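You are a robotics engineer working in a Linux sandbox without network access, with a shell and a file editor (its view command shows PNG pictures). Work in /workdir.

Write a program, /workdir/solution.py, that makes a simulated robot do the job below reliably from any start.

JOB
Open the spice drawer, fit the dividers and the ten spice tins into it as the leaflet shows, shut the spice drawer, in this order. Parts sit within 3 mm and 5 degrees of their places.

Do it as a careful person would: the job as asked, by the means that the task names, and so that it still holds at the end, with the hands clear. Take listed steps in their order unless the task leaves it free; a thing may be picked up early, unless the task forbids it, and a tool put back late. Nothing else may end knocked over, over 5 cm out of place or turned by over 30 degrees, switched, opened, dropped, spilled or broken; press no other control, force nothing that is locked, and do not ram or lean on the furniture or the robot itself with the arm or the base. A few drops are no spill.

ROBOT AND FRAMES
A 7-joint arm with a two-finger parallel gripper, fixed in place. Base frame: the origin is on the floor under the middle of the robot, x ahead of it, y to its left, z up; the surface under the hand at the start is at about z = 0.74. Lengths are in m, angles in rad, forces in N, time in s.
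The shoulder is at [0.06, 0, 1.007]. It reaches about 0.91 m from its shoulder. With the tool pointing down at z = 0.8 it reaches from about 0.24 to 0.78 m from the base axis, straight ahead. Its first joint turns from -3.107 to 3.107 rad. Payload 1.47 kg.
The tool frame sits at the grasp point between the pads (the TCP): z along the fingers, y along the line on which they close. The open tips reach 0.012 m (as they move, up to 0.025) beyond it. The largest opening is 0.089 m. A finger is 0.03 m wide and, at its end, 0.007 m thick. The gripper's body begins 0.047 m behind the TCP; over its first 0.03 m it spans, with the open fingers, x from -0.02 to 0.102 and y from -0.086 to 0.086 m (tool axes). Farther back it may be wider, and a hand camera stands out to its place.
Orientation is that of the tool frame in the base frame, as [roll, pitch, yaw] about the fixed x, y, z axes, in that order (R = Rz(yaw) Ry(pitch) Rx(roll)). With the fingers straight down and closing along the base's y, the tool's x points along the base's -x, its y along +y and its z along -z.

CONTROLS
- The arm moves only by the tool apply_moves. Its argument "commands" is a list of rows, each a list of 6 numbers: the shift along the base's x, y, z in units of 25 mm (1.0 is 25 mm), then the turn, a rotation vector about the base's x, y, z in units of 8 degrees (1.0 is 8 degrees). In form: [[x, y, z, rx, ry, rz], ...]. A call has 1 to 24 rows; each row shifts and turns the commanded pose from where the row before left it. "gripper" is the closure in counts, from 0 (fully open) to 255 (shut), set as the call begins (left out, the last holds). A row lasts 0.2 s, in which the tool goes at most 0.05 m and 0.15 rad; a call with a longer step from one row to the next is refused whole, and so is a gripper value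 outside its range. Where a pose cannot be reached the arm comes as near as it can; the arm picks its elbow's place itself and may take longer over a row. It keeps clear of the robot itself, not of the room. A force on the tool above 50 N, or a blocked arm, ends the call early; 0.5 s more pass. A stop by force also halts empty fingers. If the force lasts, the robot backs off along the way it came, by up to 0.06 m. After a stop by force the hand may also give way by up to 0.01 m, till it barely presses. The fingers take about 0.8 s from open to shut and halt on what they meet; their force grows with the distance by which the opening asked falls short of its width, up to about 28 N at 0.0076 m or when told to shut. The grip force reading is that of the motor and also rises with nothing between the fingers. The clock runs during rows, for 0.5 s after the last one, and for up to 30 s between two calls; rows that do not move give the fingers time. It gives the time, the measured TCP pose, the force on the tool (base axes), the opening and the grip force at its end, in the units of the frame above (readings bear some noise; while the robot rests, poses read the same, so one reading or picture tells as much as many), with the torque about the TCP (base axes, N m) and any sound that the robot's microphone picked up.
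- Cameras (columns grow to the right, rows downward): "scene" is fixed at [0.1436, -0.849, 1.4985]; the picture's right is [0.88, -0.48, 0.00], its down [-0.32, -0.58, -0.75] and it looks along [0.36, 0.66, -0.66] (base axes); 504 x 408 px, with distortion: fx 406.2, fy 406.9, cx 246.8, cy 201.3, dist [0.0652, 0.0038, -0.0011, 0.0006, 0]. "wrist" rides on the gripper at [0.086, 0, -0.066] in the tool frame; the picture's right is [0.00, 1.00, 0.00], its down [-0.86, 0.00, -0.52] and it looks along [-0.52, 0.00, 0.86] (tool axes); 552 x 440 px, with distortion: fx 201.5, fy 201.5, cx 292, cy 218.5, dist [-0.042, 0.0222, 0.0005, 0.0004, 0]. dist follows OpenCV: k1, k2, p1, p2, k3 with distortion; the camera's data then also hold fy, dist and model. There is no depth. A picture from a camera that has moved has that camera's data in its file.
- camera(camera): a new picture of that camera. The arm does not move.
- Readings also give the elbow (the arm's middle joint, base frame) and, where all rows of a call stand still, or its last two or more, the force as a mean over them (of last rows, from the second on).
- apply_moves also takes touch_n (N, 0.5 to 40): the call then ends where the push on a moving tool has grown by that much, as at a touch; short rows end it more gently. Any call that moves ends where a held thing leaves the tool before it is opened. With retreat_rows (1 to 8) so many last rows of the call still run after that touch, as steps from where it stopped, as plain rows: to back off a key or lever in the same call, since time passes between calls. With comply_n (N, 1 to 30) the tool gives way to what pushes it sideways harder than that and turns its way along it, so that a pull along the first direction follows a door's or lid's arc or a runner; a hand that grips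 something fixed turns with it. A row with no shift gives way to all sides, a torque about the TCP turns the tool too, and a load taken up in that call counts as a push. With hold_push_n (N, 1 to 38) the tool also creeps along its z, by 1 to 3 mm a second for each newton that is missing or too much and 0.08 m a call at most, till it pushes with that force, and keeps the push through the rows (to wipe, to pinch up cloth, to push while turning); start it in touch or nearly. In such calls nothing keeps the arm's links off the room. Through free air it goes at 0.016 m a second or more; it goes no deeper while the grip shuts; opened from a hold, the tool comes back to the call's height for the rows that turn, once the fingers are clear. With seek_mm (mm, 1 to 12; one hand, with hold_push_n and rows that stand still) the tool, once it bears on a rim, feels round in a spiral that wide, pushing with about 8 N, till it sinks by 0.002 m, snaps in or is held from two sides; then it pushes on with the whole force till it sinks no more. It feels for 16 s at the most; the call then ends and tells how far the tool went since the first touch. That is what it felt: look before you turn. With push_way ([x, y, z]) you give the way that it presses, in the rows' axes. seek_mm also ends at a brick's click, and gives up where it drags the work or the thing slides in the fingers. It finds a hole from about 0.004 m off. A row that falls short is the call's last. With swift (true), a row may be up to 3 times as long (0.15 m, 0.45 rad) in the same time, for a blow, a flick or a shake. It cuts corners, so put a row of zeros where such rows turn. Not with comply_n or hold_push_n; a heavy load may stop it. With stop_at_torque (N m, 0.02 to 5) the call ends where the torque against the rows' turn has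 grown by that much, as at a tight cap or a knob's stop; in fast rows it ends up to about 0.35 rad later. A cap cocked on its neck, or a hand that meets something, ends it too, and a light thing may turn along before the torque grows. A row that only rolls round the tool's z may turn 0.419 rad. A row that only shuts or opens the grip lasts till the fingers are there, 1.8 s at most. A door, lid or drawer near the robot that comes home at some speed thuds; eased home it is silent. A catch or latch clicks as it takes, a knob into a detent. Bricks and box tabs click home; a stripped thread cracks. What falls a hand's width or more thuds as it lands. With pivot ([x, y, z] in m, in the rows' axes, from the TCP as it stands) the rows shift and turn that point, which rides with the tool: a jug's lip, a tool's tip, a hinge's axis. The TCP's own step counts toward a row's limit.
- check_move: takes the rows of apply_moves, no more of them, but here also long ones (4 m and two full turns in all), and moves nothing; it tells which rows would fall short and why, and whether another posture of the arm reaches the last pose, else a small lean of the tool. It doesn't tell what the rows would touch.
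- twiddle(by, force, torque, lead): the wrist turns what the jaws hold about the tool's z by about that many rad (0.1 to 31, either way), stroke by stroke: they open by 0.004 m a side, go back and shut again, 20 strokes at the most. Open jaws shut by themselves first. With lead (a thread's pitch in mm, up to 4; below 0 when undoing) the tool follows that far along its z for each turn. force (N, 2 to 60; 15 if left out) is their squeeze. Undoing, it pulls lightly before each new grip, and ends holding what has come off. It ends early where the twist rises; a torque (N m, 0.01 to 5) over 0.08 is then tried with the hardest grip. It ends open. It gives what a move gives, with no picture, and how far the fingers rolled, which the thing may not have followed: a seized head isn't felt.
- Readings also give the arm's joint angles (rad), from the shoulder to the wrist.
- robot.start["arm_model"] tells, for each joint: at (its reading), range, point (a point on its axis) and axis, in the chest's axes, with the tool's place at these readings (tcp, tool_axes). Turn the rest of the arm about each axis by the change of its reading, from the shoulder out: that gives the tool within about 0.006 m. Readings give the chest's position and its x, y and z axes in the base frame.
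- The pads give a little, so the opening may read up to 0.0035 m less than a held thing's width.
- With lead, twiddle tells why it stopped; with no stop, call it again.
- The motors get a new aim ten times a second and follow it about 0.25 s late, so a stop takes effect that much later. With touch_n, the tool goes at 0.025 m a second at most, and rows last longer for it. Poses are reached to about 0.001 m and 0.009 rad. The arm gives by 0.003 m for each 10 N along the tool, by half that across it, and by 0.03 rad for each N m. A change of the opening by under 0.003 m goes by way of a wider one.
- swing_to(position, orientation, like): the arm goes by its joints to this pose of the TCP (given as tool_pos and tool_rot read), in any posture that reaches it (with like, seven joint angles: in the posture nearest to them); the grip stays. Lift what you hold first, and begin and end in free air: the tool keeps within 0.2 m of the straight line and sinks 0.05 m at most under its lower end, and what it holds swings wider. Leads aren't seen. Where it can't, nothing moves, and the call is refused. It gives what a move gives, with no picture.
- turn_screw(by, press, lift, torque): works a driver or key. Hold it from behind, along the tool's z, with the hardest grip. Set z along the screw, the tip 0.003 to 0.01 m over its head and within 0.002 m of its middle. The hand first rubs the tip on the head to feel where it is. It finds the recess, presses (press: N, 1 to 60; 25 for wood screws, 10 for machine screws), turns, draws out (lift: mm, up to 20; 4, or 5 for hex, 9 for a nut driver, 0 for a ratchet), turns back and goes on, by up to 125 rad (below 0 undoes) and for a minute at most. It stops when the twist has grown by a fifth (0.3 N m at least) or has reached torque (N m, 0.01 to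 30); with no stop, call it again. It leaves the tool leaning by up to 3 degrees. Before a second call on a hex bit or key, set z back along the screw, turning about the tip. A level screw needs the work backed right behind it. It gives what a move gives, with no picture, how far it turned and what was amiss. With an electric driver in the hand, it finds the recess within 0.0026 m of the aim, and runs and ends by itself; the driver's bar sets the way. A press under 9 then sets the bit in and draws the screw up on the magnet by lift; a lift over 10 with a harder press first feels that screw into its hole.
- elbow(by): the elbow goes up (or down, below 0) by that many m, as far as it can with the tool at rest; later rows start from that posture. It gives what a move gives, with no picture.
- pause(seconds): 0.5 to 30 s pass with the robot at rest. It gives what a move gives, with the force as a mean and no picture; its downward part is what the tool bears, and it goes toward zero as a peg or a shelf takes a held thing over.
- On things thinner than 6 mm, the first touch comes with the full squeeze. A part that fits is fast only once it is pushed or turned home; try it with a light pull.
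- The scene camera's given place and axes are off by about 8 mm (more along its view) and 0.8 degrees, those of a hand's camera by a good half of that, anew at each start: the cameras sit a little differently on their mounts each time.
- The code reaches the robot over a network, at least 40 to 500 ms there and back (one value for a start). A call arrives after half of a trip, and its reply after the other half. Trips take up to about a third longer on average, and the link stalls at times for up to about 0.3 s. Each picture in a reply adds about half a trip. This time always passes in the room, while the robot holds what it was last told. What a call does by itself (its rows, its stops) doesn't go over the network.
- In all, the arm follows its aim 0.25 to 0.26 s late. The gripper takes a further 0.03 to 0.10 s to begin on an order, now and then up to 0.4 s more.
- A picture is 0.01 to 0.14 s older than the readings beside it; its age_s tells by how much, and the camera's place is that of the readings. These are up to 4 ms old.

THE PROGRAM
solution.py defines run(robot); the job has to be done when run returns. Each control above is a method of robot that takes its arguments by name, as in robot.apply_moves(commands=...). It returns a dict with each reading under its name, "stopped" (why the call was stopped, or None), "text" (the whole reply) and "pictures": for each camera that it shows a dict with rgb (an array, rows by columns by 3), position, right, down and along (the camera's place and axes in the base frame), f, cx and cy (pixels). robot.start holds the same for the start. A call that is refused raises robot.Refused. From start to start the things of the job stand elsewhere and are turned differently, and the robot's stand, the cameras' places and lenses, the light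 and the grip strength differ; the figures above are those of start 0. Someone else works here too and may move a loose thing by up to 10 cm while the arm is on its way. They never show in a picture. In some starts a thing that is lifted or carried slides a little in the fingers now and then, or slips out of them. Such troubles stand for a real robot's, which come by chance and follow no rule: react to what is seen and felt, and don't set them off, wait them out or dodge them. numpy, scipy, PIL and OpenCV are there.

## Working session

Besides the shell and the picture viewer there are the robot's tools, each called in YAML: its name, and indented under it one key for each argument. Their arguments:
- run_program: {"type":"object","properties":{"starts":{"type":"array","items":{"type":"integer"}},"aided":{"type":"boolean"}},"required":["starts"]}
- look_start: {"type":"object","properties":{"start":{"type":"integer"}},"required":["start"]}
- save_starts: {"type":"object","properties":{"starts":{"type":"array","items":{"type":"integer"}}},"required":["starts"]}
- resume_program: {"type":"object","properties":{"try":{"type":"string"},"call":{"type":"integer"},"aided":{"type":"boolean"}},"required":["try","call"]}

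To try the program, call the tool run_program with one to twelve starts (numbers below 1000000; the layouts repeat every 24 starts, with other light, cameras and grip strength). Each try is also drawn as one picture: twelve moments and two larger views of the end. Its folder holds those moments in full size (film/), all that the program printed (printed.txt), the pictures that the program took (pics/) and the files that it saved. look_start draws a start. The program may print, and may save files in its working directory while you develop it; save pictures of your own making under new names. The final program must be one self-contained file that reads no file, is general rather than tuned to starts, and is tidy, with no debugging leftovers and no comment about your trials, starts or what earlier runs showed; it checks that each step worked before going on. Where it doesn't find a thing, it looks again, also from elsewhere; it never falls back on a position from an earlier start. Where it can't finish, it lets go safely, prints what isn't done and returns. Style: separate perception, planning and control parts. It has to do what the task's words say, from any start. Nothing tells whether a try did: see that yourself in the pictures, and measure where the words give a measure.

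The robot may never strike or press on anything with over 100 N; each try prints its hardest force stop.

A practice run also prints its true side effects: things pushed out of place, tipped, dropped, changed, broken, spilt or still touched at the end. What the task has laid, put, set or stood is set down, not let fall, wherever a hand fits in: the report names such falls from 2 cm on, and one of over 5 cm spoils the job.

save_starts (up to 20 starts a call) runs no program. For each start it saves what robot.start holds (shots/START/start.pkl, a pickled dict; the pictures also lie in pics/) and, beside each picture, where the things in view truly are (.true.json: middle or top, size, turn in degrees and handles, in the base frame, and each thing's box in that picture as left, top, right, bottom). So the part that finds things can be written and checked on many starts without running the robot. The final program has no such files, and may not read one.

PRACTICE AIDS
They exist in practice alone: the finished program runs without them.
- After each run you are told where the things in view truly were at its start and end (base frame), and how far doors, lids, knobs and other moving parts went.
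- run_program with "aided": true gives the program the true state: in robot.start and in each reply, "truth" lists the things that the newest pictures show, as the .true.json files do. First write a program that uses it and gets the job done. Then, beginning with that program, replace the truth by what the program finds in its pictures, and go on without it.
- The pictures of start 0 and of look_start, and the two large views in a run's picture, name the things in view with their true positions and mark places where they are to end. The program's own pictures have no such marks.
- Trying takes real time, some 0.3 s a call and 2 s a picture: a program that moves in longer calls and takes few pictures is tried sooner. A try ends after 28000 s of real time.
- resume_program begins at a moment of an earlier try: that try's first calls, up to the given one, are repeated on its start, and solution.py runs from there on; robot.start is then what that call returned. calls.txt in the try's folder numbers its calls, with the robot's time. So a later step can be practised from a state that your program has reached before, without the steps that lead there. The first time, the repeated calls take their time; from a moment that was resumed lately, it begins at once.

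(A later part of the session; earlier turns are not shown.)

```bash
cd /workdir && wc -l src/*.py && cat src/a_base.py
```

```text
  266 src/a_base.py
  543 src/b_see.py
  307 src/c_plan.py
  122 src/d_control.py
  467 src/e_job.py
  115 src/z_dev.py
 1820 total
"""Open the spice drawer, fit its dividers and ten tins as the leaflet shows, and shut it.

The file has five parts: measures of the parts, geometry, perception, planning and control, and
then the job that ties them together. Lengths are in m, angles in rad and forces in N.
"""
from copy import copy
from dataclasses import dataclass, field, replace
from functools import lru_cache, partial
from itertools import product

import cv2
import numpy as np
from scipy import ndimage
from scipy.optimize import linear_sum_assignment
from scipy.spatial.transform import Rotation

# ======================================================================================
# Measures of the parts
# ======================================================================================
# The cabinet's frame has its origin under the middle of the shut drawer's handle, x into the
# cabinet, y to the left and z as in the base frame.

TABLE_Z = 0.74
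TABLE_X, TABLE_Y = (-0.265, 0.43), (-0.635, 0.63)
CABINET_X, CABINET_HALF, CABINET_TOP, BOARD = (0.040, 0.252), 0.2053, 0.854, 0.014
HANDLE_Z, HANDLE_HALF, HANDLE_RADIUS = 0.798, 0.129, 0.007
PANEL_X, PANEL_HALF, PANEL_Z = (0.0424, 0.0579), 0.1897, (0.747, 0.838)
TRAY_X, TRAY_HALF, TRAY_FLOOR, TRAY_TOP = (0.063, 0.186), 0.1575, 0.762, 0.8085
BACK_WALL, SIDE_WALL = 0.008, 0.0095
TRAY_MIDDLE = sum(TRAY_X) / 2
TRAVEL = 0.175
GUIDE_PITCH = 0.0642
LEAFLET_FOOT, LEAFLET_Y, LEAFLET_LEAN, LEAFLET_HEIGHT = 0.165, (0.22, 0.65), 0.546, 0.31
PLAN_PITCH = 0.0234

LONG, SHORT, THICK, HIGH, NOTCH = 0.313, 0.121, 0.006, 0.040, 0.009
RACK_HALF, RACK_FLOOR, RACK_TOP, RACK_PITCH, RIB_PAIR = (0.055, 0.103), 0.748, 0.760, 0.042, 0.018
TIN_RADIUS, BODY_RADIUS, TIN_HEIGHT, LID_HEIGHT = 0.023, 0.0221, 0.060, 0.014

# Lid colours, as red, green and blue relative to the table's.
TIN_COLOURS = {
    "paprika": (0.85, 0.27, 0.27), "basil": (0.39, 0.65, 0.43), "salt": (1.11, 1.17, 1.25),
    "sumac": (0.51, 0.36, 0.80), "curry": (1.08, 0.96, 0.28), "poppy seed": (0.29, 0.47, 0.91),
    "turmeric": (1.08, 0.59, 0.30), "pepper": (0.28, 0.29, 0.33), "mint": (0.34, 0.73, 0.82),
    "cinnamon": (0.55, 0.40, 0.32),
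}

SHOULDER = np.array([0.06, 0.0, 1.007])
UPPER_ARM, FOREARM, WRIST_OFFSET, WRIST_TO_TCP = 0.2977, 0.3512, 0.076, 0.2467
FULL_OPENING = 0.089
BODY_RIM = (0.042, 0.0, -0.047)     # where the gripper's body cuts off the wrist camera's sight

# ======================================================================================
# Geometry
# ======================================================================================

X, Y, Z = np.eye(3)


def wrap(angle):
    return (angle + np.pi) % (2 * np.pi) - np.pi


def turn(vector):
    """The rotation matrix of a rotation vector."""
    return cv2.Rodrigues(np.asarray(vector, float))[0]


def turn_vector(matrix):
    return Rotation.from_matrix(matrix).as_rotvec()


def unit(v):
    return v / (np.linalg.norm(v, axis=-1, keepdims=True) + 1e-12)


def heading(angle):
    return np.array([np.cos(angle), np.sin(angle), 0.0])


def bearing(point):
    """The direction in which the shoulder sees a point."""
    return np.arctan2(point[1] - SHOULDER[1], point[0] - SHOULDER[0])


@dataclass(frozen=True, eq=False)
class Pose:
    """A place p and axes R (as columns)."""
    p: np.ndarray
    R: np.ndarray

    @staticmethod
    def upright(x, y, z=0.0, yaw=0.0):
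        return Pose(np.array([x, y, z], float), turn(yaw * Z))

    @property
    def yaw(self):
        return np.arctan2(self.R[1, 0], self.R[0, 0])

    def __matmul__(self, other):
        return Pose(self.p + self.R @ other.p, self.R @ other.R)

    def inverse(self):
        return Pose(-self.R.T @ self.p, self.R.T)

    def world(self, local):
        return np.asarray(local, float) @ self.R.T + self.p

    def local(self, world):
        return (np.asarray(world, float) - self.p) @ self.R

    def shifted(self, by):
        return Pose(self.p + by, self.R)

    def at_height(self, z):
        return self.shifted((z - self.p[2]) * Z)

    def nudged(self, step):
        """Shifted by step[:3] and turned by step[3:], both in its own axes."""
        return self @ Pose(np.asarray(step[:3], float), turn(step[3:]))


def hand_pose(point, yaw, lean=0.0, way=None):
    """The tool at a point, its camera facing along yaw, its fingers leant towards way."""
    way = bearing(point) if way is None else way
    down = turn(yaw * Z) @ np.diag([-1.0, 1.0, -1.0])
    return Pose(np.asarray(point, float), turn(lean * heading(way - np.pi / 2)) @ down)


class Box:
    def __init__(self, pose, half):
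        self.pose, self.half = pose, np.asarray(half, float)

    @staticmethod
    def between(frame, low, high):
        low, high = np.minimum(low, high), np.maximum(low, high)
        return Box(Pose(frame.world((low + high) / 2), frame.R), (high - low) / 2)

    def excess(self, points):
        return np.abs(self.pose.local(points)) - self.half

    def distance(self, points):
        """Signed distance of points from the surface."""
        over = self.excess(points)
        return np.linalg.norm(np.maximum(over, 0), axis=-1) + np.minimum(over.max(-1), 0)

    def crossing(self, start, ways, half):
        """The part of each ray start + t * way that runs inside, as first and last t."""
        a, b = (-half - start) / (ways + 1e-12), (half - start) / (ways + 1e-12)
        return np.minimum(a, b).max(-1), np.maximum(a, b).min(-1)

    def hides(self, eye, points, skin=0.0005):
        start = self.pose.local(eye)
        first, last = self.crossing(start, self.pose.local(points) - start, self.half - skin)
        return (first < last) & (first < 1) & (last > 0)

    def corners(self):
        return self.pose.world(self.half * np.array(list(product((-1, 1), repeat=3))))

    def surface(self, step=0.01):
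        ticks = [np.linspace(-h, h, int(2 * h / step) + 2) for h in self.half]
        grid = np.array(list(product(*ticks)))
        return self.pose.world(grid[(np.abs(grid) >= self.half - 1e-9).any(1)])


class Cylinder(Box):
    """Round about its pose's z; half is (radius, radius, half height)."""

    def excess(self, points):
        q = self.pose.local(points)
        return np.stack([np.hypot(q[..., 0], q[..., 1]), np.abs(q[..., 2])], -1) - self.half[1:]

    def crossing(self, start, ways, half):
        first, last = super().crossing(start, ways, half)
        a, b = (ways[:, :2] ** 2).sum(1) + 1e-12, ways[:, :2] @ start[:2]
        root = np.sqrt(np.maximum(b * b - a * (start[:2] @ start[:2] - half[0] ** 2), 0))
        return np.maximum(first, (-b - root) / a), np.minimum(last, (-b + root) / a)

    def surface(self, step=0.01):
        return self.pose.world([self.half * (np.cos(a), np.sin(a), z)
                                for a in np.arange(16) * np.pi / 8 for z in (-1, -0.33, 0.33, 1)])


def tin_solid(pose):
    return Cylinder(pose, (TIN_RADIUS, TIN_RADIUS, TIN_HEIGHT / 2))


def divider_solid(pose, length):
    return Box(pose, (length / 2, THICK / 2, HIGH / 2))


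def tip_reach(opening):
    """How far the fingertips stand out beyond the TCP; they swing on a parallelogram."""
    return np.sqrt(0.055 ** 2 - (opening / 2 - 0.009) ** 2) - 0.030


def finger_solids(tool, opening):
    """Boxes that enclose the pads, the fingers' backs, their joints and their links."""
    gap, tip = opening / 2, tip_reach(opening)
    spans = [((-0.015, gap, tip - 0.014), (0.015, gap + 0.007, tip)),
             ((-0.015, gap, tip - 0.056), (0.015, gap + 0.014, tip - 0.014)),
             ((-0.018, gap + 0.005, tip - 0.056), (0.018, gap + 0.023, tip - 0.038)),
             ((-0.018, gap * 0.6 + 0.005, -0.060), (0.018, gap + 0.033, tip - 0.050)),
             ((-0.018, gap * 0.6 + 0.005, -0.075), (0.018, gap * 0.6 + 0.060, tip - 0.060))]
    return [Box.between(tool, np.multiply(low, (1, s, 1)), np.multiply(high, (1, s, 1))) for low, high in spans for s in (-1, 1)]


def hand_solids(tool, opening):
    """The fingers, the gripper's body and its camera."""
    spans = [((-0.022, -0.062, -0.080), (0.022, 0.062, -0.047)),
             ((-0.040, -0.060, -0.150), (0.040, 0.060, -0.077)),
             ((0.020, -0.030, -0.095), (0.103, 0.030, -0.047))]
    return finger_solids(tool, opening) + [Box.between(tool, np.array(low), np.array(high)) for low, high in spans]


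def drawer_frame(cabinet, slide):
    return cabinet.shifted(-slide * cabinet.R[:, 0])


def furniture_solids(cabinet, slide):
    """The cabinet, and the drawer's handle, front panel, floor and walls."""
    drawer, outer = drawer_frame(cabinet, slide), TRAY_HALF + SIDE_WALL
    back, r = TRAY_X[1] + BACK_WALL, HANDLE_RADIUS
    spans = [((-r, -HANDLE_HALF - r, HANDLE_Z - r), (r, HANDLE_HALF + r, HANDLE_Z + r)),
             ((PANEL_X[0], -PANEL_HALF, PANEL_Z[0]), (PANEL_X[1], PANEL_HALF, PANEL_Z[1])),
             ((PANEL_X[1], -outer, PANEL_Z[0]), (back, outer, TRAY_FLOOR)),
             ((PANEL_X[1], -outer, TRAY_FLOOR), (TRAY_X[0], outer, TRAY_TOP)),
             ((TRAY_X[1], -outer, TRAY_FLOOR), (back, outer, TRAY_TOP))]
    for s in (-1, 1):
        spans += [((PANEL_X[1], s * TRAY_HALF, TRAY_FLOOR), (back, s * outer, TRAY_TOP)),
                  ((0, s * HANDLE_HALF - r, HANDLE_Z - r), (PANEL_X[0], s * HANDLE_HALF + r, HANDLE_Z + r))]
    case = Box.between(cabinet, np.array([CABINET_X[0], -CABINET_HALF, TABLE_Z]),
                       np.array([CABINET_X[1], CABINET_HALF, CABINET_TOP]))
    return [case] + [Box.between(drawer, np.array(low), np.array(high)) for low, high in spans]


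def leaflet_frame(cabinet):
    """x runs to the reader's right and y down the sheet, from the middle of its foot."""
    down = -np.array([np.sin(LEAFLET_LEAN), 0, np.cos(LEAFLET_LEAN)])
    return cabinet @ Pose(np.array([LEAFLET_FOOT, np.mean(LEAFLET_Y), TABLE_Z]),
                          np.column_stack([-Y, down, np.cross(-Y, down)]))


def divider_places(drawer):
    """Where the long divider and the four short ones belong, with their lengths."""
    z = TRAY_FLOOR + HIGH / 2
    places = [(drawer @ Pose.upright(TRAY_MIDDLE, 0, z, np.pi / 2), LONG)]
    return places + [(drawer @ Pose.upright(TRAY_MIDDLE, (1.5 - k) * GUIDE_PITCH, z, np.pi), SHORT) for k in range(4)]


def cell_place(drawer, cell):
    """The middle of a tin in its cell; cells count from the left, the back row first."""
    row, column = divmod(cell, 5)
    from_middle = (TRAY_X[1] - TRAY_MIDDLE + THICK / 2) / 2
    return drawer @ Pose.upright(TRAY_MIDDLE + from_middle * (1 - 2 * row), (2 - column) * GUIDE_PITCH,
                                 TRAY_FLOOR + TIN_HEIGHT / 2, np.pi)


def rack_slot(rack, index):
    """The middle of a divider in one of the rack's five slots; the rack's x runs along them."""
    return rack @ Pose.upright(0, (index - 2) * RACK_PITCH, RACK_FLOOR + HIGH / 2)


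def rack_solid(rack):
    return Box.between(rack, np.array([-RACK_HALF[0], -RACK_HALF[1], TABLE_Z]), np.array([*RACK_HALF, RACK_TOP]))
```

```bash
cd /workdir && sed -n 1,420p src/b_see.py
```

```text
# ======================================================================================
# Perception: pictures
# ======================================================================================

class Camera:
    """A camera's error on its mount: a shift and a turn in its own axes."""

    def __init__(self):
        self.error = np.zeros(6)


class View:
    """One picture. A wrist picture also knows the tool's pose and where the hand blocks the sight."""

    def __init__(self, picture, camera, on_tool=None, opening=0.0):
        self.rgb = np.asarray(picture["rgb"], np.float32)
        self.camera = camera
        self.given = Pose(np.array(picture["position"], float),
                          Rotation.from_matrix(np.column_stack(
                              [picture[k] for k in ("right", "down", "along")])).as_matrix())
        self.focal = np.array([picture["f"], picture.get("fy", picture["f"])], float)
        self.centre = np.array([picture["cx"], picture["cy"]], float)
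        self.dist = np.array(picture.get("dist", np.zeros(5)), float)
        self.tool = None if on_tool is None else self.given @ on_tool.inverse()
        self.usable = np.zeros(self.rgb.shape[:2], np.uint8)
        self.usable[3:-3, 3:-3] = 1
        if self.tool is not None:
            self.mask_hand(opening)

    def mask_hand(self, opening):
        hand = np.zeros_like(self.usable)
        for solid in finger_solids(self.tool, opening):
            outline = cv2.convexHull(self.project(solid.corners()).astype(np.float32))
            cv2.fillConvexPoly(hand, np.round(outline).astype(np.int32), 1)
        hand[int(self.project(self.tool.world(BODY_RIM))[1]):] = 1
        margin = 7 if self.camera.error.any() else 21
        self.usable[cv2.dilate(hand, np.ones((margin, margin), np.uint8)) > 0] = 0

    def mixed(self, matrix):
        """The same view with its colour channels mixed."""
        other = copy(self)
        other.rgb = self.rgb @ matrix.astype(np.float32)
        return other

    def pose(self, error=None):
        return self.given.nudged(self.camera.error if error is None else error)

    @property
    def eye(self):
        return self.pose().p

    def project(self, points, error=None):
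        q = self.pose(error).local(points)
        x, y = np.moveaxis(q[..., :2] / np.maximum(q[..., 2:], 1e-3), -1, 0)
        r2 = np.minimum(x * x + y * y, 5.0)
        k1, k2, p1, p2, k3 = self.dist
        radial = 1 + r2 * (k1 + r2 * (k2 + r2 * k3))
        bent = np.stack([x * radial + 2 * p1 * x * y + p2 * (r2 + 2 * x * x),
                         y * radial + 2 * p2 * x * y + p1 * (r2 + 2 * y * y)], -1)
        return np.clip(bent * self.focal + self.centre, -1e4, 1e4)

    def sees(self, points, solids=()):
        """Which of these points are in the picture and hidden neither by the hand nor by the solids."""
        points = np.asarray(points, float)
        flat, eye = points.reshape(-1, 3), self.eye
        pixels = np.clip(np.round(self.project(flat)).astype(int), 0, np.array(self.usable.shape[::-1]) - 1)
        seen = (self.usable[pixels[:, 1], pixels[:, 0]] > 0) & (self.pose().local(flat)[:, 2] > 0.01)
        for solid in solids:
            seen[seen] = ~solid.hides(eye, flat[seen])
        return seen.reshape(points.shape[:-1])

    def pick(self, pixels):
        pixels = np.asarray(pixels, np.float32)
        grid = pixels.reshape(-1, pixels.shape[-2], 2)
        values = cv2.remap(self.rgb, grid, None, cv2.INTER_CUBIC, borderMode=cv2.BORDER_REPLICATE)
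        return values.reshape(pixels.shape[:-1] + (3,))

    def colours(self, points):
        return self.pick(self.project(points))


class Plane:
    """A grid on the xy plane of a frame, onto which pictures are rectified."""

    def __init__(self, frame, x_range, y_range, step):
        self.frame, self.step = frame, step
        x, y = np.meshgrid(np.arange(*x_range, step), np.arange(*y_range, step))
        self.points = frame.world(np.stack([x, y, np.zeros_like(x)], -1))

    def edge_field(self, view, solids=(), faint=0.02):
        """Edge directions as doubled angles (complex, of size 0 to 1), and where the view sees the plane."""
        seen = view.sees(self.points, solids)
        image = np.log(cv2.GaussianBlur(np.maximum(view.colours(self.points), 0), (0, 0), 0.8) + 25)
        slope = (cv2.Sobel(image, -1, 1, 0) + 1j * cv2.Sobel(image, -1, 0, 1)) / 8
        directions = (slope ** 2).sum(-1) / ((np.abs(slope) ** 2).sum(-1) + faint ** 2)
        return directions * seen, seen

    def stamp(self, offsets, weights):
        """A correlation kernel with these weights at these xy offsets."""
        half = int(np.abs(offsets).max() / self.step) + 2
        kernel = np.zeros((2 * half + 1,) * 2, np.asarray(weights).dtype)
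        columns, rows = (np.round(offsets[:, :2] / self.step).astype(int) + half).T
        np.add.at(kernel, (rows, columns), weights)
        return kernel / len(offsets)

    def mean_over(self, image, offsets):
        """At each grid point, the mean of the image over a pattern of offsets."""
        return correlate(image, self.stamp(offsets, np.ones(len(offsets))))

    def agreement(self, directions, offsets, normals):
        """At each grid point, how well the edges there follow an outline with these normal angles."""
        kernel = self.stamp(offsets, np.exp(2j * normals))
        return correlate(directions.real, kernel.real) + correlate(directions.imag, kernel.imag)

    def best_pose(self, yaws, score_turned):
        """The frame on the floor, and its score, at which a pattern turned by R scores best."""
        best = (None, -np.inf)
        for yaw in yaws:
            score = score_turned(turn((yaw - self.frame.yaw) * Z))
            if score.max() > best[1]:
                best = (Pose.upright(*self.points.reshape(-1, 3)[score.argmax()][:2], 0, yaw), float(score.max()))
        return best

    def peaks(self, score, apart, least):
        """Local maxima as (score, point), the best first."""
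        tops = (score == ndimage.maximum_filter(score, int(2 * apart / self.step) + 1)) & (score > least)
        return sorted(zip(score[tops], self.points[tops]), key=lambda peak: -peak[0])


def correlate(image, kernel):
    return cv2.filter2D(image.astype(np.float32), -1, kernel.astype(np.float32), borderType=cv2.BORDER_CONSTANT)


def circle(radius, count=48):
    angles = np.arange(count) * 2 * np.pi / count
    return radius * np.column_stack([np.cos(angles), np.sin(angles), 0 * angles]), angles


def disc(radius):
    return np.vstack([circle(radius * share, count)[0] for share, count in ((0.35, 8), (0.7, 16), (1, 24))])


# ======================================================================================
# Perception: fitting models to edges
# ======================================================================================

def lines(segments, step):
    """Points along segments, each with its segment's direction."""
    points, tangents = [], []
    for start, end in np.asarray(segments, float):
        count = max(2, int(np.linalg.norm(end - start) / step + 0.01))
        points.append(start + np.outer((np.arange(count) + 0.5) / count, end - start))
        tangents.append(np.tile(unit(end - start), (count, 1)))
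    return np.vstack(points), np.vstack(tangents)


def find_edges(view, pixels, normals, reach):
    """For each pixel, the offset along its normal of the best edge within reach, and whether there is one."""
    offsets = np.arange(-reach - 1, reach + 1.01, 0.25)
    along = normals[:, None, ::-1] * (-1, 1)
    ladder = pixels[:, None] + offsets[None, :, None] * normals[:, None]
    profile = np.mean([view.pick(ladder + k * along) for k in (-1.2, 0, 1.2)], 0)
    slope = 4 * np.linalg.norm(ndimage.gaussian_filter1d(profile, 2.5, axis=1, order=1, mode="nearest"), axis=2)
    before, here, after = slope[:, 2:-4], slope[:, 3:-3], slope[:, 4:-2]
    merit = np.where((here >= before) & (here > after), np.sqrt(here), 0) * np.exp(-0.5 * (offsets[3:-3] / reach) ** 2)
    best = np.arange(len(pixels)), merit.argmax(1)
    a, b, c = before[best], here[best], after[best]
    found = (merit[best] > 0) & (b > 1.5 + 0.02 * np.abs(profile).mean((1, 2)))
    return offsets[3:-3][best[1]] + 0.25 * np.clip(0.5 * (a - c) / (a - 2 * b + c - 1e-9), -1, 1), found


@dataclass
class Fit:
    values: np.ndarray
    support: float      # share of the model's visible outline that lies on an edge
    count: int          # visible points on the outline


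def fit_edges(views, outline, start, spread, reaches, solids=lambda values, view: (), camera=None):
    """Adjust a model's values, within about their spread, till its outline lies on the views' edges.

    outline(values, view) gives points and tangents; solids(values, view) gives what may hide them.
    With a camera, that camera's error on its mount is adjusted along with the values.
    """
    size = len(start)
    x, prior, spread = np.array(start, float), np.array(start, float), np.array(spread, float)
    if camera is not None:
        x, prior, spread = np.r_[x, camera.error], np.r_[prior, np.zeros(6)], np.r_[spread, [0.004] * 3, [0.008] * 3]
    marks, count = [], 0

    def misses(x):
        error = None if camera is None else x[size:]
        return np.concatenate([((view.project(outline(x[:size], view)[0][index], error) - edge) * normal).sum(1)
                               for view, index, edge, normal in marks])

    for reach in reaches:
        marks, count = [], 0
        for view in views:
            points, tangents = outline(x[:size], view)
            pixels = view.project(points)
            along = view.project(points + 1e-3 * tangents) - pixels
            index = np.flatnonzero(view.sees(points, solids(x[:size], view)) & (np.linalg.norm(along, axis=1) > 0.05))
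            if len(index):
                normals = unit(along[index])[:, ::-1] * (-1, 1)
                offsets, found = find_edges(view, pixels[index], normals, reach)
                marks.append((view, index[found], (pixels[index] + offsets[:, None] * normals)[found], normals[found]))
                count += len(index)
        if sum(len(mark[1]) for mark in marks) < 2 * len(x):
            return Fit(x[:size], 0.0, count)
        miss = misses(x)
        slopes = np.column_stack([(misses(x + 1e-4 * step) - miss) / 1e-4 for step in np.eye(len(x))])
        step = np.zeros(len(x))
        for _ in range(8):
            weighted = slopes.T / (1 + ((miss + slopes @ step) / max(0.25 * reach, 0.4)) ** 2)
            step = -np.linalg.solve(weighted @ slopes + np.diag(spread ** -2), weighted @ miss + (x - prior) / spread ** 2)
        x = x + step
        if camera is not None:
            camera.error = x[size:]
    return Fit(x[:size], float((np.abs(misses(x)) < 0.9).sum() / count), count)


def fit_pose(views, guess, outline, spread, reaches, solids=(), own_solid=None):
    """Fit a rigid thing. outline(eye) is in its own frame; spread covers its shift and turn, 0 meaning held fixed."""
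    free = np.flatnonzero(spread)
    shapes = {view: outline(guess.local(view.eye)) for view in views}

    def pose(values):
        return guess.nudged(np.bincount(free, values, 6))

    def placed(values, view):
        at, (points, tangents) = pose(values), shapes[view]
        return at.world(points), tangents @ at.R.T

    def hiding(values, view):
        return [*solids, own_solid(pose(values))] if own_solid else solids

    fit = fit_edges(views, placed, np.zeros(len(free)), np.asarray(spread)[free], reaches, hiding)
    return pose(fit.values), fit


def fit_held(view, guess, outline, own_solid=None, edge_on=False):
    """Where a part sits in the fingers now: it may have slid along them or swung about the closing axis.

    A part that is seen edge on shows neither, and is fitted only sideways and lengthwise.
    """
    spread = (0.003, 0.001, 0, 0, 0, 0.004) if edge_on else (0.003, 0.001, 0.004, 0.004, 0.03, 0.004)
    fits = [fit_pose([view], guess.shifted(slid * view.tool.R[:, 2]), outline, spread, (6, 4, 3, 2), own_solid=own_solid)
            for slid in ((0,) if edge_on else (0, 0.004, 0.008, 0.012))]
    return best_of(fits)


def best_of(fits):
    """Of several (value, fit) pairs the first, unless another is clearly better."""
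    return max(fits, key=lambda pair: pair[1].support + 0.05 * (pair is fits[0]))


def rod_outline(start, end, radius, eye):
    """The two lines along which a round rod is seen against its background."""
    start, end = np.array(start, float), np.array(end, float)
    axis = unit(end - start)
    towards = (eye - start) - axis * (axis @ (eye - start))
    cosine = min(radius / (np.linalg.norm(towards) + 1e-9), 1.0)
    sides = [radius * (cosine * unit(towards) + s * np.sqrt(1 - cosine ** 2) * np.cross(axis, unit(towards))) for s in (-1, 1)]
    return [(start + side, end + side) for side in sides]


def rectangle(x_range, half_width, z):
    corners = [(x_range[0], -half_width, z), (x_range[0], half_width, z), (x_range[1], half_width, z), (x_range[1], -half_width, z)]
    return [(corners[k - 1], corners[k]) for k in range(4)]


# ======================================================================================
# Perception: the cabinet and its drawer
# ======================================================================================

def search_cabinet(views, near=None):
    """Find the cabinet's dark top, anywhere within reach or near a guess. Gives its frame and a score up to 1."""
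    middle, half_depth = np.mean(CABINET_X), np.ptp(CABINET_X) / 2
    if near is None:
        plane = Plane(Pose.upright(0, 0, CABINET_TOP), (-1.1, 1.2), (-1.15, 1.15), 0.007)
        yaws = np.radians(np.arange(0, 180, 3))
    else:
        plane = Plane(Pose.upright(*near.world((middle, 0, CABINET_TOP))), (-0.34, 0.34), (-0.34, 0.34), 0.004)
        yaws = near.yaw + np.radians(np.arange(-9, 9.1, 1.5))
    directions, dark, sightings = 0j, 0.0, 1e-6
    for view in views:
        edges, seen = plane.edge_field(view)
        directions, sightings = directions + edges, sightings + seen
        dark += seen & (view.colours(plane.points).mean(-1) < 0.62 * np.percentile(view.rgb.mean(-1), 75))
    directions, dark = ndimage.gaussian_filter(directions / sightings, 1.0) * 1.3, dark / sightings
    distance = np.hypot(plane.points[..., 0], plane.points[..., 1])
    rim, tangents = lines(rectangle((-half_depth, half_depth), CABINET_HALF, 0), plane.step)
    inside = np.array(list(product(np.linspace(-0.85, 0.85, 9) * half_depth, np.linspace(-0.9, 0.9, 17) * CABINET_HALF, [0])))

    def score_turned(R):
        along = tangents @ R.T
        rimmed = plane.agreement(directions, rim @ R.T, np.arctan2(along[:, 1], along[:, 0]) + np.pi / 2)
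        return rimmed * plane.mean_over(dark, inside @ R.T) * ((distance > 0.45) & (distance < 1.0))

    top, score = plane.best_pose(yaws, score_turned)
    away = top.yaw if heading(top.yaw) @ top.p > 0 else top.yaw + np.pi
    return Pose.upright(*(top.p - middle * heading(away)), away), score


def furniture_outline(slide, eye):
    """Clear edges of the cabinet and of the drawer, in the cabinet's frame."""
    fixed = rectangle(CABINET_X, CABINET_HALF, CABINET_TOP)
    fixed.append(rectangle(CABINET_X, PANEL_HALF, CABINET_TOP - BOARD)[1])
    eye = eye + slide * X
    moving = rod_outline((0, 0.012 - HANDLE_HALF, HANDLE_Z), (0, HANDLE_HALF - 0.012, HANDLE_Z), HANDLE_RADIUS, eye)
    for s in (-1, 1):
        moving += rod_outline((0.01, s * HANDLE_HALF, HANDLE_Z), (PANEL_X[0] - 0.006, s * HANDLE_HALF, HANDLE_Z), HANDLE_RADIUS, eye)
    if slide > TRAVEL / 2:
        moving += rectangle(PANEL_X, PANEL_HALF, PANEL_Z[1])
        for x, half in ((TRAY_X[1], TRAY_HALF), (TRAY_X[1] + BACK_WALL, TRAY_HALF + SIDE_WALL)):
            moving += [edge for k, edge in enumerate(rectangle((TRAY_X[0], x), half, TRAY_TOP)) if k != 1]
    return np.array(fixed), np.array(moving) - slide * X


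def furniture_edges(cabinet, slide, view):
    points, tangents = lines(np.vstack(furniture_outline(slide, cabinet.local(view.eye))), 0.005)
    return cabinet.world(points), tangents @ cabinet.R.T


def furniture_hiders(cabinet, slide):
    case, _, *drawer = furniture_solids(cabinet, slide)
    return [case, *drawer[:5], drawer[6]]


def calibrate(shut_views, open_views, cabinet, slide, reaches, solids=()):
    """Fit the cabinet's frame, the drawer's slide and the wrist camera's mount to views from several sides."""
    def state(values, view):
        return Pose.upright(values[0], values[1], 0, values[2]), values[3] if view in open_views else 0.0

    views = [*shut_views, *open_views]
    fit = fit_edges(views, lambda values, view: furniture_edges(*state(values, view), view),
                    [*cabinet.p[:2], cabinet.yaw, slide], [0.02, 0.02, 0.05, 0.01], reaches,
                    lambda values, view: [*furniture_hiders(*state(values, view)), *solids], views[0].camera)
    return state(fit.values, None)[0], fit.values[3], fit


def measure_slide(view, cabinet, slide, solids=(), reaches=(5, 3, 2)):
    """How far the drawer stands out, given a guess within a few millimetres."""
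    def outline(values, view):
        points, tangents = lines(furniture_outline(slide, cabinet.local(view.eye))[1], 0.005)
        across = np.abs(tangents[:, 1]) > 0.9
        return cabinet.world(points[across] + (slide - values[0]) * X), tangents[across] @ cabinet.R.T

    fit = fit_edges([view], outline, [slide], [0.01], reaches,
                    lambda values, view: [*furniture_hiders(cabinet, values[0]), *solids])
    return fit.values[0], fit


def table_colour(views, cabinet, slide):
    plane = Plane(cabinet.at_height(TABLE_Z), (TABLE_X[0] + 0.03, 0.15), (TABLE_Y[0] + 0.03, TABLE_Y[1] - 0.03), 0.01)
    solids = furniture_solids(cabinet, slide)
    return np.median(np.vstack([view.colours(plane.points)[view.sees(plane.points, solids)] for view in views]), 0)


# ======================================================================================
# Perception: tins
# ======================================================================================

def colour_miss(colour, name):
    """How unlike a tin's lid a relative colour is; shade and a white sheen count for little."""
    colour, lid = np.asarray(colour, float), np.array(TIN_COLOURS[name])
    basis = np.column_stack([0.16 * lid, 0.07 * np.array(TIN_COLOURS["salt"])])
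    covariance = basis @ basis.T + 0.03 ** 2 * np.eye(3)
    miss = colour - lid
    return np.sqrt(np.einsum("...i,ij,...j", miss, np.linalg.inv(covariance), miss))


def lid_colour(views, top, white, solids=()):
    points = top + disc(0.75 * TIN_RADIUS)
    samples = np.vstack([view.colours(points)[view.sees(points, solids)] for view in views])
    return np.median(samples, 0) / white if len(samples) > 8 else np.full(3, 9.0)


def search_lids(views, plane, solids):
    """Round outlines of a lid's size on a plane, as (score, middle)."""
    rim, angles = circle(TIN_RADIUS - 0.0005, 72)
    total, weight = 0.0, 0.0
    for view in views:
        directions, seen = plane.edge_field(view, solids, 0.012)
        sight = view.eye - plane.points
        sharpness = np.abs(sight[..., 2]) / (sight ** 2).sum(-1) ** 1.5
        sharpness *= plane.mean_over(seen, rim) > 0.6
        total += sharpness * plane.agreement(directions, rim, angles)
        weight += sharpness * plane.mean_over(seen, rim)
    return plane.peaks(total / (weight + 0.2), 0.02, 0.45)[:30]


def tin_outline(eye):
    """What the eye sees of a tin's two rims and of its sides, in the tin's frame."""
    rim, angles = circle(TIN_RADIUS - 0.0005)
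    tangents = np.column_stack([-np.sin(angles), np.cos(angles), 0 * angles])
    facing = rim @ eye > 1.5 * TIN_RADIUS ** 2
    parts = []
    for end in (TIN_HEIGHT / 2 - 0.0004, 0.0004 - TIN_HEIGHT / 2):
        shown = facing | (eye[2] / end > 1)
        parts.append((rim[shown] + end * Z, tangents[shown]))
    if facing.any():
        seam = TIN_HEIGHT / 2 - LID_HEIGHT
        parts.append(lines(rod_outline((0, 0, 0.004 - TIN_HEIGHT / 2), (0, 0, seam - 0.003), BODY_RADIUS, eye)
                           + rod_outline((0, 0, seam + 0.001), (0, 0, TIN_HEIGHT / 2 - 0.002), TIN_RADIUS - 0.0002, eye), 0.003))
    return tuple(np.vstack(part) for part in zip(*parts))


def locate_tins(views, plane, names, white, solids):
    """The poses of those named tins whose lids lie on the plane."""
    tins, costs = [], []
    for score, top in search_lids(views, plane, solids):
        near = sorted((view for view in views if view.sees(top[None], solids)[0]), key=lambda view: np.linalg.norm(view.eye - top))[:2]
        if near:
            others = [tin_solid(other) for other in tins if np.linalg.norm(other.p - top) < 0.15]
            pose, fit = fit_pose(near, Pose.upright(*(top - TIN_HEIGHT / 2 * Z)), tin_outline, (0.004, 0.004, 0, 0, 0, 0),
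                                 (4, 3, 2), solids + others)
            if fit.support > 0.5 and score + fit.support > 1.25 and all(np.linalg.norm(pose.p - other.p) > 0.042 for other in tins):
                colour = lid_colour(near, pose.p + TIN_HEIGHT / 2 * Z, white, solids)
```

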